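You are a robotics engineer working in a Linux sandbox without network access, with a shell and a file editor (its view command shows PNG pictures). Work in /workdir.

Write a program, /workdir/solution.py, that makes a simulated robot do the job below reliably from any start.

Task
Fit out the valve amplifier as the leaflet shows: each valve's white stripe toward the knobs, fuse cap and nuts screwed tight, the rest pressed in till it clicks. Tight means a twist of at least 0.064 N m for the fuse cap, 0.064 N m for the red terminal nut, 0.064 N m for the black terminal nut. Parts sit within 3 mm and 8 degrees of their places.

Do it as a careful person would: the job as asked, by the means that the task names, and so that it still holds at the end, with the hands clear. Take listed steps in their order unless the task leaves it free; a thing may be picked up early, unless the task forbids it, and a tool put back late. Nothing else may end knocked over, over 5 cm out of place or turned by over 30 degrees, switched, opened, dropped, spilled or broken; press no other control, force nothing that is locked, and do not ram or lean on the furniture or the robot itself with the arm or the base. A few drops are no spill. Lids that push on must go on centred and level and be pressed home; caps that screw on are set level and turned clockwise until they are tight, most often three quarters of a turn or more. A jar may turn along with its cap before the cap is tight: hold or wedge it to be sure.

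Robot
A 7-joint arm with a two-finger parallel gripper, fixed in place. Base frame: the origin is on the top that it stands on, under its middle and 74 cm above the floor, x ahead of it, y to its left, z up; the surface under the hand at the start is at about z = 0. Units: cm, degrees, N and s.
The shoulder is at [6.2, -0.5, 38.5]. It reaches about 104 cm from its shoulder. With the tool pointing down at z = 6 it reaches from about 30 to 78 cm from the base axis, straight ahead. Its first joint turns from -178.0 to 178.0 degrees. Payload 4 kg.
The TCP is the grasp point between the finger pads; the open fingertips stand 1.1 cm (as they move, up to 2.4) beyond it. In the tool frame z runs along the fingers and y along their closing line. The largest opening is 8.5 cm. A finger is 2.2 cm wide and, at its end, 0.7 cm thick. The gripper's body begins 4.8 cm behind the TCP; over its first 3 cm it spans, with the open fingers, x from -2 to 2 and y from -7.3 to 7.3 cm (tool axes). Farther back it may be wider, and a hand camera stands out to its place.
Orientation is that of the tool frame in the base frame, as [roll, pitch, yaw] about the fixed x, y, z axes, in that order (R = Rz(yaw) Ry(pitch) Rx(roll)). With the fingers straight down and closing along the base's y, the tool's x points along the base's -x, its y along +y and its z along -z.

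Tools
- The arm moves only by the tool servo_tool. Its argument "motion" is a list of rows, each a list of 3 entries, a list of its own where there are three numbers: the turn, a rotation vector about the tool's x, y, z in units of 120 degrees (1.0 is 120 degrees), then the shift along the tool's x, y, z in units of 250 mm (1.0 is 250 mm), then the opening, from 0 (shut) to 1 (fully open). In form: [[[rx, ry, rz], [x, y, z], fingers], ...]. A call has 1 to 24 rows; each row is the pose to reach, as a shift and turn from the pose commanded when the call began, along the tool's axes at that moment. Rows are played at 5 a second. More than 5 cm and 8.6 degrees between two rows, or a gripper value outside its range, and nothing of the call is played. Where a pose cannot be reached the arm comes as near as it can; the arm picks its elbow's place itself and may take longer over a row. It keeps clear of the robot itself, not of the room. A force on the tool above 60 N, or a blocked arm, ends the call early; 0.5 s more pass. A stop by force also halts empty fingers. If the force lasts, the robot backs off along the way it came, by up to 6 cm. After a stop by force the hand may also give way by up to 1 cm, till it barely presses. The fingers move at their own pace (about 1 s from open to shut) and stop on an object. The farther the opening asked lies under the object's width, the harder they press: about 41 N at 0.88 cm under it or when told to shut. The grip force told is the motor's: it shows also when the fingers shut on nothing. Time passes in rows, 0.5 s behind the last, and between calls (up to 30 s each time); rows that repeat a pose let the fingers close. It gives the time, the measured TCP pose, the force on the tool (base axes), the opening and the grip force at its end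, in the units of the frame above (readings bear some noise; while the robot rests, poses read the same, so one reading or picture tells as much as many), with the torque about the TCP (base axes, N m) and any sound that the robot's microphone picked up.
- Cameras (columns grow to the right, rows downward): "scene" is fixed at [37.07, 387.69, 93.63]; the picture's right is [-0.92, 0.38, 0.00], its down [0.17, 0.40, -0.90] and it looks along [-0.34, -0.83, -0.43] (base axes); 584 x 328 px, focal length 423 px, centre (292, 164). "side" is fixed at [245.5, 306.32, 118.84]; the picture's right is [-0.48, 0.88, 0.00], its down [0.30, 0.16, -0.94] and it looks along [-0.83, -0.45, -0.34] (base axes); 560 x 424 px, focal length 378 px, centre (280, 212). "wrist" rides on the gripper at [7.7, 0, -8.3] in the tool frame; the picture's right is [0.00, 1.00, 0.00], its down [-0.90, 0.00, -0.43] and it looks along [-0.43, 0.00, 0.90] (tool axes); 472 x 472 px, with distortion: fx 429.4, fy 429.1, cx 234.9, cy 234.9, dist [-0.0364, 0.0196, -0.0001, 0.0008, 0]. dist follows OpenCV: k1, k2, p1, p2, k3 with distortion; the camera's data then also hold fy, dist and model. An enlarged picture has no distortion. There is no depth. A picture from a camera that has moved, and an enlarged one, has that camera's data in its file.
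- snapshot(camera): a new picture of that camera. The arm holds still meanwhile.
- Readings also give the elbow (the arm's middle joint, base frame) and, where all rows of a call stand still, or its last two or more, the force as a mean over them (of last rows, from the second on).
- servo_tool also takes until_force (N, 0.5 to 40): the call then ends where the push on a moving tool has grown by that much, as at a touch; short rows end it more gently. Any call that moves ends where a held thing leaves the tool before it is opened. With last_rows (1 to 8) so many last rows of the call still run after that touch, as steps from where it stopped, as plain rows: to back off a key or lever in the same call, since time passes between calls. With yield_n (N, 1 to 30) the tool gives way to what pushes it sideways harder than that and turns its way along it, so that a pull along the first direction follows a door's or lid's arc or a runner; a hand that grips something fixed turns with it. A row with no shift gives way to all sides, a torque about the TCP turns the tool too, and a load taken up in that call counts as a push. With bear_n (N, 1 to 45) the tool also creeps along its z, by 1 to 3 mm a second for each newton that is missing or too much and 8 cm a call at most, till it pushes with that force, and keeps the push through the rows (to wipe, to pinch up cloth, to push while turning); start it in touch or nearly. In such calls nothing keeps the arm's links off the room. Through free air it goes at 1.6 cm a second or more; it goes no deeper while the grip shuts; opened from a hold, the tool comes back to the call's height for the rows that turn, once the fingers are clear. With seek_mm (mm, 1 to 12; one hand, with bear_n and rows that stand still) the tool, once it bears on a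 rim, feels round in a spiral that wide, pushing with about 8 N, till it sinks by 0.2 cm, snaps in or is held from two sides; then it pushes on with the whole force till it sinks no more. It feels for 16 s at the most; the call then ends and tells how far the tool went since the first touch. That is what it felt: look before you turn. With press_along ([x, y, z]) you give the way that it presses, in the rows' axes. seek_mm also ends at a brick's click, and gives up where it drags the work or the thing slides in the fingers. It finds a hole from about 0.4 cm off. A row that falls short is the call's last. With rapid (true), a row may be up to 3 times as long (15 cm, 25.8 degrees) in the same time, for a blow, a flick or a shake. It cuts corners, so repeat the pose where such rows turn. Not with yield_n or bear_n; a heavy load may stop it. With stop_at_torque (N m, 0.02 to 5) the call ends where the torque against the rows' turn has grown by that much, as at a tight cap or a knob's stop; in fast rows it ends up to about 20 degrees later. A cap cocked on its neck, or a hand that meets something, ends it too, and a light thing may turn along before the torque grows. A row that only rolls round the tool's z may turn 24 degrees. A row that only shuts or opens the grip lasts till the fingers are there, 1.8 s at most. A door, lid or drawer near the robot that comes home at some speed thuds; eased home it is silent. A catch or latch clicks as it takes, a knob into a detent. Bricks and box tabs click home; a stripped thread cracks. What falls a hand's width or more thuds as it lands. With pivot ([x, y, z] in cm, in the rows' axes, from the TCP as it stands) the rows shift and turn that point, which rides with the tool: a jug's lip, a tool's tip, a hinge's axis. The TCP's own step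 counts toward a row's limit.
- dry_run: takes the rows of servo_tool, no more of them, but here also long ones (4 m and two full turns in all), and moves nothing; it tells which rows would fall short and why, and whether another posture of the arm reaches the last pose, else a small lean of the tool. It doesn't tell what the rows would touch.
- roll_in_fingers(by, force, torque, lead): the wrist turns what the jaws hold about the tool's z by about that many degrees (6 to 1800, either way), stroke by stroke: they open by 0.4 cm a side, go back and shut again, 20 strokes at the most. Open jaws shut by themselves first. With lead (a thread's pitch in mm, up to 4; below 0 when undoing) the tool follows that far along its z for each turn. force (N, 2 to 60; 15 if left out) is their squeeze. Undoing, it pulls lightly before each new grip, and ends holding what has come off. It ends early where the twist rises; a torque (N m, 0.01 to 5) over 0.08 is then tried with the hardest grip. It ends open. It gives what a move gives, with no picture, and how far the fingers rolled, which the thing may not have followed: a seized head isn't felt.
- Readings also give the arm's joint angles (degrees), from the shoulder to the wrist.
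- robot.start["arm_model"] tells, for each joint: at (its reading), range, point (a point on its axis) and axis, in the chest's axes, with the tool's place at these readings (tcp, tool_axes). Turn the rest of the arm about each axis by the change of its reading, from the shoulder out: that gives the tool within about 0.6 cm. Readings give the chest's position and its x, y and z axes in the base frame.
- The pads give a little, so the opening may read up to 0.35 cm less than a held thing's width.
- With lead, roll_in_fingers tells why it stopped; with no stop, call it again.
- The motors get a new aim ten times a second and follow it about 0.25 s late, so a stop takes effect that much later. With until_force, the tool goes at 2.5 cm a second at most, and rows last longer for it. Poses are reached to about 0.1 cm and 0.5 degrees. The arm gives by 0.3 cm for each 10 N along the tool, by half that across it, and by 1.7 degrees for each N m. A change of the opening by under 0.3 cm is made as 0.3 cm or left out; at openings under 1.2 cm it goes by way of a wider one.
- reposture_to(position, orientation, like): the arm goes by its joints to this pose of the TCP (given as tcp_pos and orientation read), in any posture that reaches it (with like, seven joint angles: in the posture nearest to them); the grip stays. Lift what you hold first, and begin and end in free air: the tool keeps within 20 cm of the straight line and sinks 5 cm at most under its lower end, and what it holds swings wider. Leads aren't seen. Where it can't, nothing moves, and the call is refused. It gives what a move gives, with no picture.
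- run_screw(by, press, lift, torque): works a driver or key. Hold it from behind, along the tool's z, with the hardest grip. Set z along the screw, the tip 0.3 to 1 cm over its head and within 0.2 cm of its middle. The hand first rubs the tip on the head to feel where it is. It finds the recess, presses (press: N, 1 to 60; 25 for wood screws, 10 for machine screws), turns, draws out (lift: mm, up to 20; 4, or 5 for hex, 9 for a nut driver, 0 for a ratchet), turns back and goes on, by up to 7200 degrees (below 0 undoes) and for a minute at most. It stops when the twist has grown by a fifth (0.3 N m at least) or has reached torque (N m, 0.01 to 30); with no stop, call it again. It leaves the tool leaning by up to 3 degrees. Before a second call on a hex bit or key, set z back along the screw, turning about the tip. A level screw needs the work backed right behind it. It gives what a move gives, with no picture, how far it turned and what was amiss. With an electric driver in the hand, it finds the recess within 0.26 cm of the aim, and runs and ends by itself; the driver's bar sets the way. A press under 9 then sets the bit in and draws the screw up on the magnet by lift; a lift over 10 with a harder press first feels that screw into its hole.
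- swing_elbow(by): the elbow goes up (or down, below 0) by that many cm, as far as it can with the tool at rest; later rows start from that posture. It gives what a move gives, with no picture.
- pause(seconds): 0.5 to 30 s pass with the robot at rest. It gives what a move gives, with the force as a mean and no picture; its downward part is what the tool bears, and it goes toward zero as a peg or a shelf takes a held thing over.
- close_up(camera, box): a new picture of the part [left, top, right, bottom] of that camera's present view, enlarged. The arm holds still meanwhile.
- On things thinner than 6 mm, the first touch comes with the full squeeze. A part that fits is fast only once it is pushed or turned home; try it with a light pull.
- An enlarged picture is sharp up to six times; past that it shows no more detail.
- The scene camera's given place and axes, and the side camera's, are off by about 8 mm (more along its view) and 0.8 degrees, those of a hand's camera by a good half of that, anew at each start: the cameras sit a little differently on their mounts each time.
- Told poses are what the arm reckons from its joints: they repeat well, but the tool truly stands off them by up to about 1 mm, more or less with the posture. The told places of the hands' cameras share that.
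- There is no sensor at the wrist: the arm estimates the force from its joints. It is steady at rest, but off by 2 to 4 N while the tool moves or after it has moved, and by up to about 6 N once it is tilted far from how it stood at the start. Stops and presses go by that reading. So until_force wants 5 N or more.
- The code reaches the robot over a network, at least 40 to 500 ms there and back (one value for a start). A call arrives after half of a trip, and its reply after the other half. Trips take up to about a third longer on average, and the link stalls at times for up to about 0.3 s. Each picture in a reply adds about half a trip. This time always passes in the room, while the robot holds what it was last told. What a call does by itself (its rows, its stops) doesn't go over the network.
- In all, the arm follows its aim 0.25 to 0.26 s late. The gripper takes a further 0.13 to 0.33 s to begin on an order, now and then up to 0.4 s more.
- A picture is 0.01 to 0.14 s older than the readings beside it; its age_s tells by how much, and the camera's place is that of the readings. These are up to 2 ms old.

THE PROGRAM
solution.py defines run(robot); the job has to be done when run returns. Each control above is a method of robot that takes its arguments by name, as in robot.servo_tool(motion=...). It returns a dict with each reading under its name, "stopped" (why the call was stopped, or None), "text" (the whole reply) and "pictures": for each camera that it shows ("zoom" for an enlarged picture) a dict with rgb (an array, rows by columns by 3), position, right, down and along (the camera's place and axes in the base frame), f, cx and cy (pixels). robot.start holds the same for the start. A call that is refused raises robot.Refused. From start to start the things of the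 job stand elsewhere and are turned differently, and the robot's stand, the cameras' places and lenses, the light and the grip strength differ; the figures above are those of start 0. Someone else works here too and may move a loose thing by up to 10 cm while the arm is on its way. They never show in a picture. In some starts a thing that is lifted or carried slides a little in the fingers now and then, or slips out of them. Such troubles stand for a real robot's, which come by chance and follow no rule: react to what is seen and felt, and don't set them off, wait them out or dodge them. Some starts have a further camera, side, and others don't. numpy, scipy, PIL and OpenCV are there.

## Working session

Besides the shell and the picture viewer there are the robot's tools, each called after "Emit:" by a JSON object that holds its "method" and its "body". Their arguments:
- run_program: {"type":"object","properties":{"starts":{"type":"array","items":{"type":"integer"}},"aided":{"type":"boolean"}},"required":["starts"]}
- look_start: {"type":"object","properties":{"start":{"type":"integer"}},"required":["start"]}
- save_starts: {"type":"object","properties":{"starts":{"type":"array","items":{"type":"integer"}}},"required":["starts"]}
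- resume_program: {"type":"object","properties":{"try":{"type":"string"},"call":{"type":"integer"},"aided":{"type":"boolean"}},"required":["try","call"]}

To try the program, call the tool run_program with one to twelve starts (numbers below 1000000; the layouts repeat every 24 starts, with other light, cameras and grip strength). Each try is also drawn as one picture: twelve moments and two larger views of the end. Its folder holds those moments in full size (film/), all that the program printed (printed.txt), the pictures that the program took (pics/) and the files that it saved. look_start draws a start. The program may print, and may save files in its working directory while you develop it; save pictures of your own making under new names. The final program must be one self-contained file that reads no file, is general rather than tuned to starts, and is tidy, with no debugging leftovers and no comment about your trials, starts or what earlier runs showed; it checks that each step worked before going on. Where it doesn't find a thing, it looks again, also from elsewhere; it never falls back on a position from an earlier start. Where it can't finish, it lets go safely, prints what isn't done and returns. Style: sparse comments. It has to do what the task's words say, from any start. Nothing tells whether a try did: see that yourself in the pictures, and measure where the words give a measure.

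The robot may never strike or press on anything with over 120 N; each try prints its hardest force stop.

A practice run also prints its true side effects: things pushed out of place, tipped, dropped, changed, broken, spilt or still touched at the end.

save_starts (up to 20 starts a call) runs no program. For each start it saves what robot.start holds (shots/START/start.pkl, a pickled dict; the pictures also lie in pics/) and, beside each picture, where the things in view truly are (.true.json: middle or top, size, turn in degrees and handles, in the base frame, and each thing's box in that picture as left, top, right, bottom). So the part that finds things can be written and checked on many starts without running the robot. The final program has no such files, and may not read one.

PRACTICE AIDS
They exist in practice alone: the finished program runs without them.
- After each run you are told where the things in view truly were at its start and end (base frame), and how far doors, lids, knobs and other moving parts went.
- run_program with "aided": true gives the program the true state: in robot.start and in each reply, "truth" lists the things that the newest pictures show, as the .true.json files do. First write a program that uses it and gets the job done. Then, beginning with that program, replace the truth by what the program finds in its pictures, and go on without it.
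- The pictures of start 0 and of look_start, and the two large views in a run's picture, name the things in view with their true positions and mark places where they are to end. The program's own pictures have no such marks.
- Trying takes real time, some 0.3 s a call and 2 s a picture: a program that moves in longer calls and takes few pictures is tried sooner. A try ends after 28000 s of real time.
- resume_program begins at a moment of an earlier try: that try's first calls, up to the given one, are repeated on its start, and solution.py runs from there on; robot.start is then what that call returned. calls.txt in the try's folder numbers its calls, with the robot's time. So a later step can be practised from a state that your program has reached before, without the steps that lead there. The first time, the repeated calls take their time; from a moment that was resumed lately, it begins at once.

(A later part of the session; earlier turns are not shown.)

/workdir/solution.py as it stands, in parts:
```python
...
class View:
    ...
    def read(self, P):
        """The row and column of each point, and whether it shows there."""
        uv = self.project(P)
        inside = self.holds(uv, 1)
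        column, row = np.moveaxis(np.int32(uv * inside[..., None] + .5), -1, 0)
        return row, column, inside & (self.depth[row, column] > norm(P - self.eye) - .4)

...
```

```bash
cd /workdir; sed -n 1620,2070p solution.py
```

```text
def examine(drive, guess, kind):
    """Looks closely where a part of that kind is thought to be and gives what is there, or None."""
    world, tumbled = drive.world, kind in drive.world.tumbled
    if not (views := look_at(drive, guess.middle, guess.pose[:3, 2] if kind.mouth and guess.lying else None)):
        return None
    near = [p for p in world.parts if not p.seat and p.kind in (kind, LOOKALIKES.get(kind))
            and norm(p.middle - guess.middle) < 3]
    part = min(near, key=lambda p: norm(p.middle - guess.middle), default=guess)
    if near:
        world.parts.remove(part)
    elif any(p.distance(guess.middle[None])[0] < 0 for p in world.parts):
        return None
    part, share = likeliest(world, part, views, tumbled)
    if share < (.3 if near else .55):
        return None
    world.parts.append(part)
    if kind is SHIELD or kind.mouth and tumbled:
        find_mouth(drive, part, views)
        part.pose = likeliest(world, part, views, False)[0].pose
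    part.checked = True
    if kind.keyed and part.tilt < 10:
        find_stripe(drive, part, views)
    return part


def follow_amplifier(drive):
    """Finds the amplifier again, with all that is fitted to it."""
    world, pose = drive.world, drive.world.amp.pose
    for distance, reach in ((50, 1.2), (30, .5)):
        drive.aim(apply(pose, DECK * EZ), distance, *from_above())
        view = drive.picture()
        loose = np.multiply([2, 2, .001, .01, .01, 4], reach)
        pose, share = max((fit_edges(CHASSIS, seed, [view], seed, loose, reach, step=.4)
                           for seed in [pose, *spot_amplifier(view)]), key=lambda found: found[1])
    if share > .25:
        for part in world.parts:
            if part.seat:
                part.pose = pose @ inv(world.amp.pose) @ part.pose
        world.amp.pose = pose


def sight_amplifier(drive):
    """The amplifier's pose as it shows from here, which takes in the arm's error in this posture."""
    world, view = drive.world, drive.picture()
    others = [p for p in world.parts if p.seat] + [STAND, drive.held]
    pivot = frame(drive.held.middle * [1, 1, 0] + DECK * EZ)
    pose, share = fit_edges(CHASSIS, world.amp.pose, [view], pivot, [.1, .1, .03, .01, .01, .1], .3, others)
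    if share < .25:
        raise Shifted("the amplifier isn't where it was")
    return pose


# ---------------------------------------------------------------- how a part sits in the fingers

def edge_pixels(view):
    """The edges in a picture that aren't the hand's, and the direction of each as one of eight."""
    view.shut_out([])
    soft = cv2.GaussianBlur(view.soft, (0, 0), 1.2)
    dx, dy = (np.int16(100 * cv2.Sobel(soft, -1, *order)) for order in ((1, 0), (0, 1)))
    rows, columns = np.nonzero((cv2.Canny(dx, dy, 80, 160, L2gradient=True) > 0) & (view.depth > 0))
    doubled = ((dx[rows, columns] + 1j * dy[rows, columns]) ** 2).sum(1)
    return np.stack([columns, rows], 1), np.int32(np.round(np.angle(doubled) * 4 / np.pi)) % 8


def edge_gaps(view):
    """For each of the eight directions, how far each pixel is from an edge that runs about that way."""
    uv, ways = edge_pixels(view)
    free = np.ones((8, *view.depth.shape), np.uint8)
    for spread in (-1, 0, 1):
        free[(ways + spread) % 8, uv[:, 1], uv[:, 0]] = 0
    return np.array([cv2.distanceTransform(layer, cv2.DIST_L2, 3) for layer in free])


class Imprint:
    """The edges that a part shows when it has just been gripped, and those that its shape gives, as points on it."""

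    def __init__(self, part, view):
        uv, ways = edge_pixels(view)
        mask = view.silhouette(apply(part.pose, part.kind.hull), .15 * view.scale(part.middle))
        k = np.nonzero(mask[uv[:, 1], uv[:, 0]])[0]
        k = k[::len(k) // 400 + 1]
        depths = norm(part.middle - view.eye) + np.arange(-7, 7, .05)
        P = view.eye + unit(view.rays(uv[k]))[:, None] * depths[:, None]
        gap = np.maximum(part.distance(P, .3), 0)
        on = gap.min(1) < .15
        shape, _, normals = outline(view, part.solids, part.pose, [], np.clip(part.kind.radius / 20, .04, .12))
        self.points = np.vstack([apply(inv(part.pose), P[np.arange(len(P)), gap.argmin(1)][on]), shape])
        self.ways = np.r_[ways[k][on], np.int32(np.round(heading(normals) / 22.5)) % 8]

    def find(self, grasp, views):
        """The part's pose in the tool's frame: grasp, unless the views show clearly that it has slid."""
        maps, reach = [edge_gaps(view) for view in views], tip(views[0].opening)
        pivot, down = frame(EZ * (reach - 1)), unit(views[0].tool[2, :3] * [-1, 0, -1])

        def slid(x):
            return pivot @ frame(x * [1, 0, 1], rot(EY, 15 * x[..., 1])) @ inv(pivot) @ grasp

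        def oddness(x):
            """Things slide down, and seldom turn."""
            return norm(x - np.maximum(x @ down, 0)[..., None] * down)

        def scores(x, blur, stride=1):
            P, met = apply(slid(x), self.points[::stride]), 1
            for view, gaps in zip(views, maps):
                row, column, shows = view.read(apply(view.tool, P))
                near = np.exp(-(gaps[self.ways[::stride], row, column] / blur) ** 2)
                met = np.minimum(met, np.where(shows, near, .15))
            gripped = ((np.abs(P[..., 0]) < 1.3) & (P[..., 2] < reach + .2)).any(-1)
            return gripped * met.sum(-1) / (met.shape[-1] + 60 / stride) - .02 * norm(x) - .06 * oddness(x)

        def polish(x, steps):
            for step in steps:
                tries = x + step * cube
                score = scores(tries, max(1.5, step * px))
                x = tries[score.argmax()]
            return score.max(), x

        px, cube = views[0].scale(apply(views[0].tool, pivot[:3, 3])), np.array(list(product((0, -1, 1), repeat=3)))
        grid = np.array(list(product(np.linspace(-3, 3, 31), repeat=3)))
        grid = grid[oddness(grid) < 1.7]
        seeds = [*grid[np.argsort(-scores(grid, .15 * px, 2))[:30]], np.zeros(3)]
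        best, x = max((polish(seed, np.repeat([.12, .06, .03, .015], 3)) for seed in seeds), key=lambda found: found[0])
        still = polish(np.zeros(3), [.04, .02, .02])[0]
        clearness = min((best - still) / .06, best / (.15 + .2 * oddness(x) + .03 * norm(x)))
        return slid(x) if clearness > (1 if len(views) == 1 else .7) else grasp


# ---------------------------------------------------------------- choosing a grip

Hold = namedtuple("Hold", "cost tool width")
Stance = namedtuple("Stance", "cost tool opening rise postures")
Plan = namedtuple("Plan", "cost hold taking leaving goal")
CLEAR = 13.5
# Ways to come down: how much wider than the part, how far to one side of it, and a cost.
GAPES = [(2.2, 0, 0), (1.2, 0, .4), (.6, 0, 1.5), (2.2, .75, 3), (2.2, -.75, 3)]


@cache
def holds(kind):
    """The grips on a part, as the tool's pose in its frame; they lean about the closing line."""
    if kind.height > 4:
        depths, asides = {1.5: 0, .9: .6, .45: 2, .1: 7, -.3: 14}, {0: 0}
        leans = np.array([0, 10, 20, 30, 45, 60, 70, 80, 90, 105, 120, 135, 150])
    else:
        depths, asides = {.65: 0, .4: .5, .15: 1.2, 0: 4, -.15: 6}, {0: 0, .2: .4, .4: .8, .6: 1.2, 1: 16}
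        leans = np.array([0, 10, 18, 24, 30, 37, 45, 60, 75, 90, 120, 135, 150])
    spins = (0,) if kind.round else (0, 90)
    across = [(1.5 * k + .3 * (lean < 0), frame(EZ * z, rot(EZ, spin) @ rot(EY, 180 + lean)), kind.width(z, spin))
              for (k, z), lean, spin in product(enumerate(kind.holds), {*leans, *-leans}, spins)]
    # A grip from end to end serves to bring a lying part into the open.
    endwise = [(12, frame(EZ * kind.height / 2, rot(EX, a)), kind.height)
               for a in (90, -90) if kind.round and kind.height < 7]
    found = []
    for (cost, middle, width), depth, aside in product(across + endwise, depths, {*asides, *(-a for a in asides)}):
        tool = middle @ frame((aside, 0, depth - tip(width)))
        P, margins = hand_balls(round(width, 1))
        if depth + kind.radius / 2 > .25 and (Body(kind.solids).distance(apply(tool, P)) > 2 * margins - .3).all():
            found.append(Hold(cost + depths[depth] + asides[abs(aside)], tool, width))
    return found


def crowding(world, tools, opening, rises, part, skip):
    """Grows as the hand, on its way down to each of the tool poses, comes near things; infinite where it touches."""
    P, margins = hand_balls(round(opening, 1))
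    W = apply(raised(tools[:, None], np.array(rises)), P)
    spare = world.distance(W, 1.3, skip) - margins
    cost = pinch(spare, .7).sum(2).max(1) / 6
    cost += 1.5 * np.maximum(.45 - world.clutter.distance(W[:, 0]), 0).sum(1)
    if part:
        spare = np.minimum(spare, part.distance(W, 1.3) - margins)
    return np.where(spare.min((1, 2)) > 0, cost, np.inf)


def hold_tools(part, hold, ease):
    """The tool's pose at each spin of the hold about the part's axis, and a cost for leaning by more than ease."""
    tools = part.pose @ turn(EZ, part.kind.spins) @ hold.tool
    lean, roll = angle(tools[:, :3, 2], -EZ), 90 - angle(tools[:, :3, 1], EZ)
    corners = tools[:, 2, 3] + tools[:, 2, 2] * tip(hold.width) - np.abs(tools[:, 2, :2]) @ [1.1, hold.width / 2]
    possible = (lean < 92) & (np.abs(roll) < 40) & (corners > .1)
    return tools, np.where(possible, (lean / ease) ** 2 + (roll / 18) ** 2, np.inf)


def stances(drive, part, hold, ease, skip):
    """The best way to come down on the part with the hold, for each of its spins."""
    world, arm = drive.world, drive.arm
    middles, leaning = hold_tools(part, hold, ease)
    tools, costs, openings = middles.copy(), np.full(len(middles), np.inf), np.zeros(len(middles))
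    closed = {}
    for wider, aside, extra in GAPES if part is skip else GAPES[:3]:
        shifted, opening = middles @ frame(aside * EY), min(hold.width + wider, OPEN)
        k = np.nonzero(leaning + extra < costs)[0]
        if len(k) and aside not in closed:
            closed[aside] = leaning.copy()
            closed[aside][k] += crowding(world, shifted[k], hold.width, [0], None, skip)
        if len(k) and len(k := k[closed[aside][k] + extra < costs[k]]):
            cost = closed[aside][k] + extra + crowding(world, shifted[k], opening, [0, 1.5, 3.5, 6, 9], part, skip)
            k, cost = k[cost < costs[k]], cost[cost < costs[k]]
            tools[k], costs[k], openings[k] = shifted[k], cost, opening
    found = [Stance(np.inf, *[None] * 4)] * len(tools)
    left = np.nonzero(costs < np.inf)[0]
    k, q = arm.postures(tools[left]) if len(left) else (left, None)
    if len(k):
        k, strain = left[k], arm.strain(q)
        lowest = apply(tools[k], hand_balls(round(hold.width, 1))[0])[..., 2].min(1)
        lowest = np.minimum(lowest, apply(part.pose, part.kind.hull)[:, 2].min())
        rise = max(CLEAR, part.kind.entry + 2.5) - lowest
        good, spare = True, drive.arm_room(q)
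        for share, extra in ((.2, np.inf), (.45, 6), (.7, 3), (1, 0)):
            q, fine = arm.follow(q, raised(tools[k], share * rise))
            spare, strain = np.minimum(spare, drive.arm_room(q)), np.maximum(strain, arm.strain(q))
            good &= fine & (spare > 0)
            cost = np.where(good & (lowest + share * rise > apply(part.pose, part.kind.hull)[:, 2].max() * (share < 1)),
                            costs[k] + strain + extra + 4 * pinch(spare, 4) + drive.effort(q) / 4, np.inf)
            order = np.argsort(cost)
            for n in order:
                if cost[n] < found[k[n]].cost:
                    postures = q[order[(k[order] == k[n]) & (cost[order] < cost[n] + 4)]]
                    found[k[n]] = Stance(cost[n], tools[k[n]], openings[k[n]], share * rise[n], postures)
    return found


def plan(drive, part, goals, limit=np.inf):
    """The cheapest grip that takes the part to one of the goals, if it costs less than limit."""
    kind, best, takings = part.kind, None, {}
    fitting = any(goal.seat for goal in goals)
    ease = 22 if fitting else 50
    options = [hold._replace(cost=hold.cost + drive.whim * drive.dice.random()) for hold in holds(kind)]
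    options = [(hold.cost + hold_tools(part, hold, 50)[1].min(), hold) for hold in options]
    options = [(cost + hold_tools(goal, hold, ease)[1].min(), hold, goal)
               for cost, hold in options if cost < limit for goal in goals]
    for least, hold, goal in sorted(options, key=lambda option: option[0]):
        if least + (2 if best else 0) >= limit:
            break
        if id(hold) not in takings:
            takings[id(hold)] = stances(drive, part, hold, 50, part)
        taking = takings[id(hold)]
        if hold.cost + min(s.cost for s in taking) >= limit:
            continue
        leaving = stances(drive, goal, hold, ease, part)
        first, second = (np.array([s.cost for s in ends]) for ends in (taking, leaving))
        if fitting and kind.thread:
            second += sum(np.roll(second == np.inf, k) * (3, 1, .3)[abs(k) - 1] for k in (-3, -2, -1, 1, 2, 3))
        costs = hold.cost + first[:, None] + second
        if fitting and kind.keyed:
            # The glass has flats, and the jaws hold it best on those.
            costs = np.where(np.eye(len(costs)), costs + .7 * (kind.spins % 36 != 0), np.inf)
        elif kind.keyed and part.tilt < 10:
            # It is set down with its stripe where that can be seen.
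            costs += (wrap(kind.spins[:, None] - kind.spins) / 60) ** 2
        a, b = np.unravel_index(costs.argmin(), costs.shape)
        if costs[a, b] < limit:
            limit, best = costs[a, b], Plan(costs[a, b], hold, taking[a], leaving[b], goal)
    return best


def replan(drive, goals):
    """The cheapest way to one of the goals for the part that is held, as it now sits in the fingers."""
    part = drive.held
    hold = Hold(0, inv(part.grasp), part.width)
    plans = []
    for goal in goals:
        spun = stances(drive, goal, hold, 22 if goal.seat else 50, None)
        plans += [Plan(s.cost, hold, None, s, goal) for s in (spun[:1] if goal.seat and part.kind.keyed else spun)]
    best = min(plans, key=lambda way: way.cost, default=None)
    return best if best and best.cost < np.inf else None


def open_spots(world, skip):
    """Other places on the bench with much room round them, at an easy reach and well inside its edge."""
    grid = lattice(np.arange(-52, 36, 2), np.arange(-26, 32, 2)).reshape(-1, 3)
    cells = apply(world.amp.pose, grid) * [1, 1, 0]
    room = np.minimum(world.distance(cells + EZ, 9, skip, floor=False), world.clutter.distance(cells + EZ) + 1)
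    worth = room + world.distance(cells + 12 * EZ, 20, skip, floor=False) / 4 - ((norm(cells - 6 * EX) - 45) / 12) ** 2
    worth += np.minimum(grid[:, 1] + 16, 0) / 5
    if skip and not skip.lying:
        room[norm((cells - skip.middle)[:, :2]) < 8] = 0
    spots = []
    for k in np.argsort(-worth):
        if len(spots) < 4 and room[k] > 4 and all(norm(cells[k] - spot) > 15 for spot in spots):
            spots.append(cells[k])
    return spots


def open_sides(world, part, spot):
    """The headings from a spot, first those toward which the hand has the most room to lean."""
    ways = slanted(55, np.arange(0, 360, 30))
    room = world.distance(spot + ways[:, None] * np.arange(8, 33, 4)[:, None], 12, part, floor=False).min(1)
    room -= np.abs(norm((spot + 30 * ways - 6 * EX)[:, :2]) - 55) / 10
    return heading(ways[np.argsort(-room)])


def lying_at(world, part, spots, count=2):
    """The best ways for the part to lie at each of the spots, with its top toward an open side."""
    return [Part(part.kind, frame(spot) @ turn(EZ, side) @ part.kind.rest(90))
            for spot in spots for side in open_sides(world, part, spot)[:count]]


def openness(world, part, places):
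    """Grows with the room that the hand and the arm would have for the part at each of the places."""
    probe = np.vstack([circle(r, z, 12)
                       for r, z in ((part.kind.radius + .8, 0), (part.kind.radius + 1.6, 0), (4, 3), (6, 7))])
    room = world.distance(places[:, None] + probe, .5, part, floor=False).clip(0).mean(1)
    return 12 * room - overhang(places).clip(-6) + .3 * norm((places - 6 * EX)[:, :2]).clip(0, 32)


def way_out(drive, part):
    """A way to drag a part out of a tight place: where the shut fingertips bear on it, the pull, and a posture."""
    world, arm, hull = drive.world, drive.arm, apply(part.pose, part.kind.hull)
    P, margins = hand_balls(0)
    crest = hull[hull[:, 2] > hull[:, 2].max() - .15]
    ends = crest[np.unique((crest @ circle(1, 0, 4).T).argmax(0))]
    spots = np.vstack([crest.mean(0), (crest.mean(0) + 4 * ends) / 5])
    R = (rot(EZ, np.arange(0, 360, 10))[:, None, None] @ rot(EY, np.arange(188, 261, 6))[:, None]
         @ rot(EZ, np.arange(0, 360, 45))).reshape(-1, 3, 3)
    lowest = np.clip(-20 * R[:, 2], -1, 1) * [1.1, .7, 0] + EZ * tip(0)
    touches = (frame(spots[:, None], R) @ frame(-lowest)).reshape(-1, 4, 4)
    for stride, height in ((15, 0), (1, 0), (1, .4)):
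        touches = touches[world.room(apply(raised(touches, height), P[::stride]), margins[::stride], part) > 0]
    touches = touches[drive.dice.permutation(len(touches))[:300]]
    pulls = np.vstack([circle(far, 0, 16) for far in (2, 4, 7)])
    swept = hull + np.multiply.outer([0, .25, .5, .75, 1], pulls)[:, :, None]
    room = world.distance(swept, 1, part, floor=False).min(2)
    gains = openness(world, part, part.middle + pulls) - openness(world, part, part.middle[None])
    gains += drive.whim * drive.dice.random(len(pulls)) / 8
    gains *= (room.min(0) > np.minimum(room[0], .3) - .2) & (world.levels(part.middle + pulls) > part.bottom - 2)
    for pull in pulls[np.argsort(-gains)[:(gains > .3).sum()]]:
        paths = np.stack([touches @ frame(-back * EZ) for back in (9, 6, 3)]
                         + [frame(share * pull) @ touches for share in (0, .5, 1)]
                         + [frame(pull) @ touches @ frame(-back * EZ) for back in (3, 6, 9)], 1)
        for stop in (5, 4, 6, 7, 8, 2, 1, 0):
            paths = paths[world.room(apply(raised(paths[:, stop], .2), P), margins, part) > .1]
        if len(paths) and len((found := arm.postures(paths[:, 0]))[0]):
            k, first = found
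            q, cost = first, drive.effort(first)
            for stop in range(9):
                q, good = arm.follow(q, paths[k, stop])
                cost = np.where(good & (drive.arm_room(q) > .5), cost, np.inf)
            if cost.min() < np.inf:
                return paths[k[cost.argmin()], 3], pull, first[cost.argmin()]


def detour(drive, part, tries=0):
    """A way to set the part down in the open: upright, unless it is much easier to lay it."""
    world = drive.world
    spots = open_spots(world, part)
    upright = [Part(part.kind, frame(spot) @ turn(EZ, 90 + open_sides(world, part, spot)[0])) for spot in spots]
    way = plan(drive, part, upright)
    if part.tilt > 45:
        way = plan(drive, part, lying_at(world, part, spots), way.cost - 7 * (1 + tries) if way else np.inf) or way
        way = way or plan(drive, part, lying_at(world, part, spots, 8))
    if part.tilt > 135 and not way:
        way = plan(drive, part, [Part(part.kind, frame(spot) @ part.kind.rest(180)) for spot in spots])
    return way


# ---------------------------------------------------------------- handling

SQUEEZE = 1.2


def lower(drive, T, force=10, step=1.):
    """Comes down to T and tells how far short of it a touch stopped the hand."""
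    drive.line(T, step, until_force=force)
    return drive.tool[2, 3] - T[2, 3]


def approach(drive, stance, opening):
    drive.gape(opening)
    drive.travel(stance.postures)
    if drive.asked != opening:
        drive.grip(opening)


def centred(grasp, kind):
    """A part's pose in the tool's frame once the jaws have closed on it."""
    endwise = abs(grasp[1, 2]) > .8
    axis = unit(grasp[:3, 2] * ([0, 1, 0] if endwise else [1, 0, 1]))
    R = Rotation.align_vectors([axis], [grasp[:3, 2]])[0].as_matrix() @ grasp[:3, :3]
    if not kind.round:
        R = R @ rot(EZ, wrap(4 * heading(R[1])) / 4)
    middle = EZ * (kind.height / 2 if endwise else kind.holds[0])
    return frame(apply(grasp, middle) * [1, 0, 1], R) @ frame(-middle)


def check_place(drive, part):
    """Refines the pose of a part that lies just under the hand."""
    before, view = part.pose, drive.picture(part.middle, part.kind.height + 5)
    if hidden(part.middle[None], view.eye, [body for body in drive.world.bodies() if body is not part])[0]:
        return
    rate(drive.world, [view])
    share = refit(drive.world, part, [view], .2, .03, .01)
    if share < .25 or share < .6 and likeness(part.kind.skin, part.pose[None], [view])[0] < -.2:
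        part.pose = before
        raise Trouble(f"the {part.kind.name} has moved")


def held_picture(drive):
    part = drive.held
    part.pose = drive.tool @ part.grasp
    return drive.picture(part.middle, part.kind.height + 5)


def take(drive, part, way):
    """Comes down on the part and grips it."""
    kind, stance, before = part.kind, way.taking, part.pose
    approach(drive, stance, stance.opening)
    fingers = apply(stance.tool, hand_balls(round(stance.opening, 1))[0])
    gap = min(apply(part.pose, kind.hull)[:, 2].max() + .8 - fingers[:, 2].min(), stance.rise)
    if lower(drive, raised(stance.tool, gap)) > .5:
        raise Trouble("something is in the way")
    if not part.seat:
        check_place(drive, part)
    tool = part.pose @ inv(before) @ stance.tool
    drive.settle(raised(tool, gap))
    if lower(drive, tool) > .4:
        drive.world.vain.append(part.middle)
        raise Trouble("something is in the way")
    drive.settle(tool)
    drive.grip(max(way.hold.width - SQUEEZE, 0))
    if not max(way.hold.width - .5, .3) < drive.opening < way.hold.width + .25:
        part.seat = None
        drive.world.vain.append(part.middle)
        raise Trouble(f"the grip on the {kind.name} failed")
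    part.grasp, part.width, drive.held = centred(inv(drive.tool) @ part.pose, kind), way.hold.width, part
    drive.world.parts.remove(part)
    part.imprint = Imprint(part, held_picture(drive))


def has_slid(drive):
    """Sees how the part sits in the fingers, and tells whether that has changed much.

    Edges behind the part can deceive, so a slide has to show from two heights.
    """
    part, before, here, views = drive.held, drive.held.grasp, drive.tool, [held_picture(drive)]
    if part.imprint.find(before, views) is not before:
        drive.line(raised(here, 2))
        views.append(held_picture(drive))
        part.grasp = part.imprint.find(before, views)
        lower(drive, here, 7, .5)
    part.pose = drive.tool @ part.grasp
    return norm((part.grasp - before)[:3, 3]) > .3 or angle(part.grasp[:3, 2], before[:3, 2]) > 3


def carry(drive, way, height):
    """Brings what is held to that height over its goal. Gives the way, which is a new one if the part slid."""
    drive.line(raised(drive.tool, way.taking.rise if way.taking else 0))
    for _ in range(4):
        drive.travel(way.leaving.postures)
        if lower(drive, raised(way.leaving.tool, min(height, way.leaving.rise))) > .5:
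            raise Trouble("something is in the way")
```

```bash
cd /workdir; sed -n 2070,2500p solution.py
```

```text
            raise Trouble("something is in the way")
        if not has_slid(drive):
            return way
        drive.rise(CLEAR)
        if not (way := replan(drive, [way.goal])):
            break
    raise Trouble("the part slid in the fingers")


def target(drive, way):
    """The tool's pose, nearest to the planned one, that puts the held part exactly at its goal."""
    kind = drive.held.kind
    spins = [0] if kind.keyed and way.goal.seat else np.arange(0, 360, .5) if kind.round else kind.spins
    tools = way.goal.pose @ turn(EZ, spins) @ inv(drive.held.grasp)
    return tools[(tools[:, :3, :3] * way.leaving.tool[:3, :3]).sum((1, 2)).argmax()]


def let_go(drive, opening):
    part, drive.held = drive.held, None
    part.pose, part.score = drive.tool @ part.grasp, 2
    if part.seat:
        part.pose = drive.world.amp.pose @ frame((*part.seat, max(part.pose[2, 3], part.kind.home)))
    drive.world.parts.append(part)
    drive.grip(opening)


def set_down(drive, way):
    way = carry(drive, way, 3)
    tool = target(drive, way)
    drive.settle(raised(tool, 1))
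    if lower(drive, raised(tool, -1.5), 6, .4) > 2.2:
        raise Trouble("it didn't come to rest on the bench")
    let_go(drive, way.leaving.opening)
    drive.line(raised(drive.tool, way.leaving.rise))


def draw_out(drive, part, touch, pull, posture):
    """Bears lightly on the part and drags it toward the open."""
    drive.gape(0)
    drive.travel([posture])
    drive.grip(0)
    try:
        drive.line(raised(touch, .4), 1, until_force=10)
        lower(drive, raised(touch, -.8), 6, .1)
        drive.line(down_by(drive, .15))
        drive.line(frame(pull) @ drive.tool, .6)
        part.pose = frame(pull) @ part.pose
    finally:
        drive.line(down_by(drive, drive.tool[2, 3] - touch[2, 3] - .4))
        drive.line(drive.tool @ frame(-9 * EZ))


def down_by(drive, depth):
    return raised(drive.tool, -depth)


def feel_in(drive, goal, home, slack):
    """Brings the part down into its seat, to about slack over home, which is the tool's pose with the part fitted.

    Gives home anew, as the part may have slid meanwhile.
    """
    kind, part = goal.kind, drive.held

    def is_in(spare):
        return "snap" in drive.heard or drive.tool[2, 3] - home[2, 3] < slack + spare

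    drive.settle(raised(home, kind.entry - kind.home + .5))
    lower(drive, raised(home, -.1), 7, .5)
    if not is_in(0):
        before = part.grasp
        has_slid(drive)
        home = raised(home, (home @ before - home @ part.grasp)[2, 3])
    if not is_in(0):
        drive.rows([drive.tool] * 3, bear_n=10, seek_mm=5, press_along=(-drive.tool[2, :3]).tolist())
        if norm(drive.force[:2]) > 8:
            drive.line(frame(drive.force * [1, 1, 0] / 70) @ drive.tool)
    if not is_in(.2):
        raise Trouble(f"the {kind.name} doesn't go in")
    part.seat = goal.seat
    return home


def press(drive, hardest=False):
    """Presses down, harder step by step, till it clicks or the hand slips, and takes the load off again.

    Tells whether it clicked or, if that is to count, bore the hardest push.
    """
    for _ in range(14):
        before, load = drive.tool[2, 3], drive.force[2]
        if "snap" in drive.heard or load > 46:
            break
        drive.rows(between(drive.tool, down_by(drive, .2), 4) + [down_by(drive, .2)])
        if drive.held and load > 12 and before - drive.tool[2, 3] > .08:
            break
    borne = hardest and drive.force[2] > 44
    if drive.force[2] > 8:
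        drive.line(down_by(drive, (4 - drive.force[2]) / 36))
    return "snap" in drive.heard or borne


def push_home(drive, part):
    """Presses on the top of a part in its seat, with the lowest edge of the fingertips over its axis.

    The part is fast if its top is then as low as it should be, and it has clicked or borne the hardest push.
    """
    kind, opening, options = part.kind, 2.6 * (part.kind is SHIELD), []
    part.pose = drive.world.amp.pose @ frame((*part.seat, kind.home))
    for lean, spin in product((0, 9, -9, 18, -18, 27, -27, 36, -36), (0,) if kind.round else (0, 90)):
        if all(stance.cost > (lean / 15) ** 2 + 2 for stance in options):
            top = frame(EZ * (kind.height + .6), rot(EZ, spin) @ rot(EY, 180 + lean))
            hold = Hold(0, top @ frame((1.1 * np.sign(lean), 0, -tip(opening))), opening)
            options += stances(drive, part, hold, 15, None)
    stance = min(options, key=lambda option: option.cost)
    if stance.cost == np.inf:
        return
    approach(drive, stance, opening)
    drive.heard, pushed = "", False
    if lower(drive, raised(stance.tool, .3), 8, .5) < .2:
        drive.settle(raised(stance.tool, .3))
        lower(drive, raised(stance.tool, -.7), 6, .1)
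        pushed = press(drive, hardest=True)
    excess = drive.tool[2, 3] - stance.tool[2, 3] + .6
    part.fast, part.pose = pushed and excess < .3, raised(part.pose, max(excess, 0))
    drive.settle(raised(stance.tool, stance.rise))


def free_turn(drive, axis, opening, drop):
    """How far the hand can turn about the upright axis, clockwise and the other way."""
    reach, turns = [], np.arange(4, 89, 4)
    for way in (-1, 1):
        tools = axis @ turn(EZ, way * turns) @ inv(axis) @ drive.tool
        clear = np.min([crowding(drive.world, raised(tools, -drop), w, [0, drop], None, None) < np.inf
                        for w in (drive.held.width, opening)], 0)
        q, count = drive.q[None], 0
        for tool, free in zip(tools, clear):
            q, good = drive.arm.follow(q, raised(tool, -drop / 2))
            if not (free and good[0] and drive.arm_room(q)[0] > 0):
                break
            count += 1
        while count and not drive.allows(raised(tools[:count], -drop), opening):
            count -= 1
        reach.append(4 * count)
    return reach


def arc(drive, axis, degrees, drop=0.):
    count = int(abs(degrees) / 8.2) + 1
    share = np.r_[np.arange(1, count + 1), count] / count
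    return raised(axis @ turn(EZ, degrees * share) @ inv(axis) @ drive.tool, -drop * share)


def screw_on(drive, goal, home):
    """Sets the part on its thread and turns it clockwise till several strokes in a row meet a stop at once."""
    part, (length, pitch) = drive.held, goal.kind.thread
    axis = frame((home @ part.grasp)[:3, 3])
    forward, back = free_turn(drive, axis, part.width + .7, drive.tool[2, 3] - home[2, 3])
    if (stroke := forward + back) < 24:
        raise Trouble("no room to turn")
    drive.rows(arc(drive, axis, back))
    start = axis @ turn(EZ, back) @ inv(axis) @ home
    if not part.seat:
        start = feel_in(drive, goal, start, length + .12)
    height, posture, stalls = drive.tool[2, 3] - start[2, 3], drive.q, 0
    for _ in range(4500 // stroke):
        drop = np.clip(height, 0, pitch * stroke / 360)
        drive.grip(part.width - SQUEEZE)
        begun, height = drive.tool, height - drop
        stopped = drive.rows(arc(drive, axis, -stroke, drop + .1), stop_at_torque=.13)
        turned = norm(rotvec(begun[:3, :3].T @ drive.tool[:3, :3]))
        stalls = stalls + 1 if stopped and turned < 15 else 0
        if stopped:
            # Once the part is tight, the fingers slip on it.
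            drive.rows(arc(drive, axis, turned - stroke, drive.tool[2, 3] - begun[2, 3] + drop + .1))
        drive.grip(part.width + .7)
        if stalls >= 4 and height < .05:
            drive.rows(arc(drive, axis, forward))
            return True
        drive.rows(arc(drive, axis, stroke))
        drive.line(raised(start, height))
        if np.abs(drive.q - posture).max() > 20 or drive.arm_room(drive.q[None])[0] < -1:
            break
    drive.rows(arc(drive, axis, -back))
    return False


def check_fuse(drive, part):
    """Looks at the fuse in its holder, from here and, in doubt, from above. An empty holder shows a dark bore."""
    bore = apply(part.pose, EZ * (FUSE.entry - FUSE.home))
    for again in (False, True):
        if again:
            drive.aim(part.middle, 20, *from_above(25))
        view = drive.picture(part.middle, 9)
        inside, rim = (np.median(view.sample(view.shades()[..., 0], view.project(bore + ring)))
                       for ring in (circle(.12, 0, 8), circle(.72, -.7, 24)))
        filled = inside > rim + .1
        if filled and refit(drive.world, Part(FUSE, part.pose), [view], .2, .1, .01) > .5:
            part.fast = True
            return
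    if not filled:
        drive.world.parts.remove(part)
        drive.world.fallen = FUSE, bore


def make_fast(drive, part):
    """Sees to a part that has been left in its seat. If it won't stay there, it counts as loose again."""
    if not part.fast:
        (check_fuse if part.kind is FUSE else push_home)(drive, part)
    if not part.fast:
        part.seat = None
        drive.world.tumble(part.kind)
        raise Trouble(f"the {part.kind.name} isn't fast")


def fit(drive, way):
    """Puts what is held into its seat, unless it is there, and makes it fast."""
    world, part, kind = drive.world, drive.held, drive.held.kind
    if part.seat:
        home = down_by(drive, part.pose[2, 3] - way.goal.pose[2, 3])
    else:
        way = carry(drive, way, kind.entry - kind.home + 2)
        home = sight_amplifier(drive) @ inv(world.amp.pose) @ target(drive, way)
    drive.heard = ""
    if kind.thread:
        if not screw_on(drive, way.goal, home):
            raise Trouble(f"the {kind.name} isn't tight")
        part.fast = True
    else:
        home = feel_in(drive, way.goal, home, 1 if kind is FUSE else .35)
        # Pressing a short part could let the fingers slip down onto the deck.
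        clicked = "snap" in drive.heard or kind.height > 4 and press(drive)
        part.fast = kind is not FUSE and clicked and drive.tool[2, 3] - home[2, 3] < .25
    let_go(drive, min(way.leaving.opening, part.width + (.7 if kind.thread else 1.2)))
    drive.line(raised(drive.tool, way.leaving.rise))
    part.pose = way.goal.pose
    make_fast(drive, part)


# ---------------------------------------------------------------- the job

def get_to_know(drive):
    world = drive.world
    drive.line(raised(drive.tool, max(0, 40 - drive.tool[2, 3])))
    amp, view = find_amplifier(drive)
    world.furnish(amp)
    views = [view]
    calibrate(drive, views)
    world.furnish(world.amp.pose)
    bench = survey(drive)
    for reach in (.6, .3):
        fit_mount(drive, views + bench, reach)
    world.furnish(world.amp.pose)
    views = views[:3] + bench
    world.wood = wood_shade(views, world)
    for view in views:
        view.shut_out([STAND, world.amp])
        view.weigh(world.wood)
    find_fixtures(world, views)
    rate(world, views)
    find_holder(world, views)
    rescan(world, views, np.zeros(3), 200)
    world.explored = True
    # A tall part that has been overlooked could be knocked over.
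    if Counter(kind for kind, _ in STEPS if kind.height > 4) - Counter(p.kind for p in world.parts):
        look_everywhere(drive)
    world.bare = world.clutter.gap > .8


def look_everywhere(drive):
    world, views = drive.world, survey(drive)
    rate(world, views)
    find_holder(world, views)
    rescan(world, views, np.zeros(3), 200)


def look_round(drive, place):
    with suppress(Trouble):
        drive.aim(place * [1, 1, 0], 40, *from_above())
        rescan(drive.world, [drive.picture()], place, 16)


def find_fallen(drive):
    """Looks for a part that has slipped out: where that happened, and everywhere if it isn't there."""
    world = drive.world
    (kind, place), world.fallen = world.fallen, None
    before = [p for p in world.parts if p.kind is kind]
    look_round(drive, place)
    if kind is FUSE:
        expect_fuse(world)
    if sum(p.kind is kind for p in world.parts) <= len(before):
        look_everywhere(drive)
    for part in world.parts:
        part.score += part.kind is kind and all(norm(part.middle - p.middle) > 2 for p in before)


def search(drive, kind):
    """Looks all over the bench and under the robot's plate, twice. After each look it yields the round's number."""
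    for rounds in (1, 2):
        look_everywhere(drive)
        yield rounds
        for nook in NOOKS if kind in drive.world.tumbled else ():
            look_at(drive, nook)
            yield rounds
        drive.world.tumble(kind)


def fetch(drive, kind):
    """A loose part of that kind, measured closely. Looks round where it was and then everywhere, if need be."""
    world, vain, looks, surveys = drive.world, list(drive.world.vain), search(drive, kind), 0

    def misses(part, radius):
        return sum(norm(part.middle - place) < radius for place in vain)

    def promise(part):
        return part.score + 2 * (part.kind is kind) + .5 * bool(misses(part, 14)) - 3 * misses(part, 2.5)

    for _ in range(28):
        guess = max((p for p in world.parts if not p.seat and misses(p, 2.5) < 2 + surveys
                     and (p.kind is kind or p.kind is LOOKALIKES.get(kind) and not p.checked)),
                    key=promise, default=None)
        if not guess:
            if not (surveys := next(looks, 0)):
                break
        elif not (part := examine(drive, guess, kind)):
            vain.append(guess.middle)
            look_round(drive, guess.middle)
        elif part.kind is kind:
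            return part
    raise Missing(f"no {kind.name} is in sight")


def make_room(drive, part):
    """Puts one of the part's neighbours aside."""
    gaps = {p: part.distance(apply(p.pose, p.kind.hull), 9).min()
            for p in drive.world.parts if p is not part and not p.seat}
    for guess in sorted(gaps, key=gaps.get)[:3]:
        if gaps[guess] < 7 and (other := examine(drive, guess, guess.kind)) and (way := detour(drive, other)):
            take(drive, other, way)
            return set_down(drive, way)
    raise Trouble(f"no way to grip the {part.kind.name}")


def advance(drive, kind, place, tries):
    """Takes a part to its seat, or nearer to it."""
    world = drive.world
    part = next((p for p in world.parts if p.kind is kind and p.seat == place), None) or fetch(drive, kind)
    if part.seat and not kind.thread:
        return make_fast(drive, part)
    seat = Part(kind, world.amp.pose @ frame((*place, kind.home)))
    seat.seat = place

    def direct(limit):
        return plan(drive, part, [seat], limit + 4 * tries) if part.keyed or not kind.keyed else None

    limit = np.inf if part.seat or kind is FUSE else 20 if part.tilt < 10 else 7
    way = direct(limit) or detour(drive, part, tries) or direct(np.inf)
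    awkward = not way or sum(norm(part.middle - place) < 2 for place in world.vain) > 1
    steady = part.lying or kind.height < 3 or not kind.round
    if awkward and steady and not part.seat and (out := way_out(drive, part)):
        world.vain = []
        return draw_out(drive, part, *out)
    if not way:
        return make_room(drive, part)
    take(drive, part, way)
    (fit if way.goal is seat else set_down)(drive, way)


def recover(drive):
    """Gets the hand empty and into free air."""
    world, part = drive.world, drive.held
    if part and not part.seat:
        with suppress(Trouble):
            drive.rise(CLEAR + 5)
            has_slid(drive)
            spots = open_spots(world, None)
            upright = [Part(part.kind, frame(spot)) for spot in spots]
            if way := replan(drive, upright) or replan(drive, lying_at(world, part, spots)):
                set_down(drive, way)
        if drive.held:
            with suppress(Trouble):
                lower(drive, down_by(drive, drive.lowest() + .5), 6)
    with suppress(Trouble):
        if drive.held:
            let_go(drive, min(part.width + .8, OPEN))
        elif drive.opening > drive.asked + .2:
            drive.grip(min(drive.opening + 1.2, OPEN))
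        drive.rise(CLEAR + 2)


def steps_left(world):
    return [(kind, place) for kind, place in STEPS
            if not any(p.kind is kind and p.seat == place and p.fast for p in world.parts)]


def work(drive):
    """Takes the steps in their order. After a mishap or a fit that fails, it looks again and varies its choices."""
    tries = 0
    while (steps := steps_left(drive.world)) and tries < 20:
        try:
            if drive.world.fallen:
                find_fallen(drive)
            advance(drive, *steps[0], tries)
        except Missing:
            raise
        except (Trouble, ValueError) as trouble:
            drive.whim += 1
            if drive.whim > 1:
                drive.world.tumble(steps[0][0])
            recover(drive)
            if isinstance(trouble, Shifted):
                follow_amplifier(drive)
        tries += 1
        drive.whim += tries > 3
        if steps_left(drive.world) != steps:
            tries, drive.whim, drive.world.vain = 0, 0, []


def run(robot):
    drive = Driver(robot, World())
    try:
        get_to_know(drive)
        work(drive)
    except (Trouble, ValueError) as trouble:
        print(f"Stopped: {trouble}.")
    recover(drive)
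    with suppress(Trouble):
        drive.rise(CLEAR + 12)
        if drive.world.explored:
            drive.aim(drive.world.at(0, -3, DECK), 46, *from_above())
    if steps := steps_left(drive.world):
        print("Not done:", ", ".join(kind.name for kind, _ in steps))
```

```bash
cd /workdir; python - <<'P'
import ast,re,collections
s=open('solution.py').read(); t=ast.parse(s)
names=set()
for n in ast.walk(t):
    if isinstance(n,(ast.FunctionDef,ast.ClassDef)): names.add(n.name)
    if isinstance(n,ast.Name) and isinstance(n.ctx,ast.Store): names.add(n.id)
    if isinstance(n,ast.Attribute) and isinstance(n.ctx,ast.Store): names.add(n.attr)
    if isinstance(n,ast.alias): names.add(n.asname or n.name)
c=collections.Counter(re.findall(r'\w+',s))
print([n for n in names if c[n]<2])
print(re.findall(r'open\(|truth|pickle|note_\w+',s))
P
cp -r src src_050; md5sum solution.py
```

```text
['run']
[]
bb2a37d070a4d0f229da129dcd2e8412  solution.py
```

Emit:
{"method": "run_program", "body": {"starts": [697764]}}

```text
start 697764: the program ran to its end; ended at 3367 s after 1645 calls; force stops 0; side effects: none; picture: runs/050_start697764/film.png
truly, at the start (base frame, cm): small valve middle [44.7, -20.7, 1.4], turned -78.0 degrees; valve shield middle [74.7, -9.9, 2.1], turned 36.0 degrees; valve shield middle [43.0, 30.4, 2.1], turned -79.0 degrees; medium valve middle [51.5, -11.7, 1.8], turned 109.0 degrees; large valve middle [61.6, -3.5, 2.1], turned -41.0 degrees; leaflet middle [51.2, -31.4, 13.3], turned -135.0 degrees; amplifier chassis middle [31.8, -12.0, 5.3], turned -135.0 degrees; valve holder middle [58.0, 4.2, 0.8], turned -135.0 degrees
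truly, at the end (base frame, cm): transformer cover middle [45.0, -7.6, 8.5], turned 46.0 degrees; transformer cover middle [27.4, -25.3, 8.5], turned 45.0 degrees; capacitor middle [39.0, -13.6, 8.7], turned 15.0 degrees; capacitor middle [33.4, -19.2, 8.7], turned 60.0 degrees; fuse cap middle [36.9, 2.7, 8.3], turned 106.0 degrees; red terminal nut middle [20.6, -13.6, 7.1], turned -87.0 degrees; black terminal nut middle [17.2, -17.0, 7.1], turned -11.0 degrees; lamp lens middle [33.5, -0.7, 6.7], turned -89.0 degrees; large knob middle [29.3, -4.9, 6.7], turned 115.0 degrees; small knob middle [24.9, -9.3, 6.7], turned -176.0 degrees; small valve middle [40.9, -2.4, 10.1], turned -135.0 degrees; small valve middle [22.2, -21.1, 10.1], turned -135.0 degrees; valve shield middle [22.2, -21.1, 10.5], turned -60.0 degrees; valve shield middle [40.9, -2.4, 10.5], turned -47.0 degrees; medium valve middle [31.5, -11.7, 10.9], turned -136.0 degrees; large valve middle [36.2, -7.1, 11.8], turned -135.0 degrees
```

```bash
cd /workdir; md5sum solution.py; ls runs/050_start697764; wc -c runs/050_start697764/printed.txt; python -c "
import secrets
print([secrets.randbelow(10**6) for _ in range(10)])" | tee /tmp/next_starts; python -c "
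print([s%24 for s in eval(open('/tmp/next_starts').read())])"
```

```text
bb2a37d070a4d0f229da129dcd2e8412  solution.py
calls.txt
film
film.png
pics
printed.txt
solution.py
0 runs/050_start697764/printed.txt
[474071, 446927, 855432, 572050, 302904, 99955, 172490, 189366, 161821, 63921]
[23, 23, 0, 10, 0, 19, 2, 6, 13, 9]
```

View /workdir/runs/050_start697764/film.png

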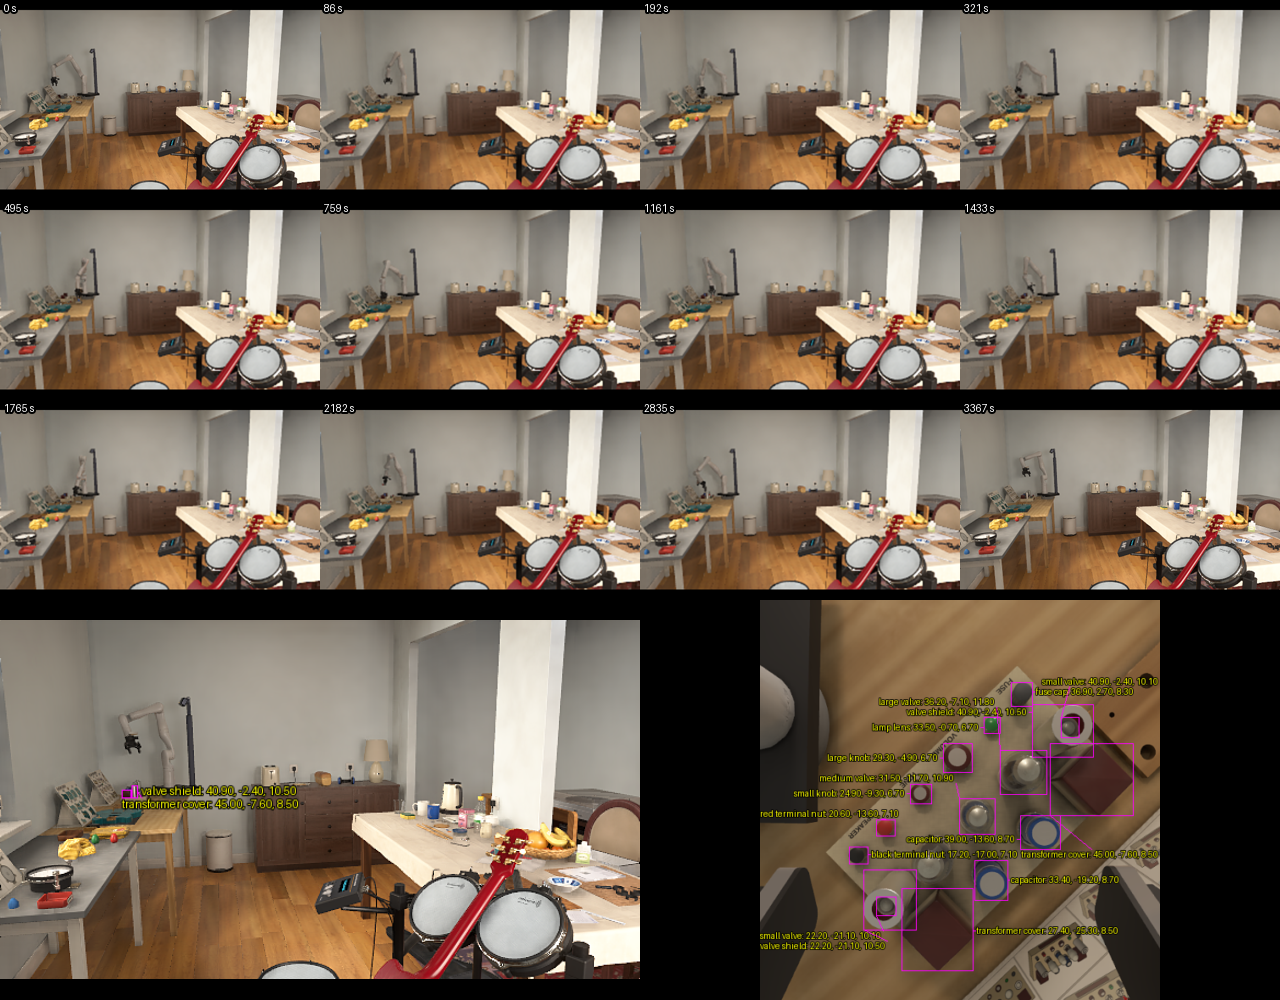

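```bash
cd /workdir; for s in 474071 446927 855432 572050 302904 99955 172490 189366 161821 63921; do ls -d runs/*_start$s 2>/dev/null; done; df -h /workdir | tail -1
```

```text
/dev/vda        252G   14G   68G  17% /
```

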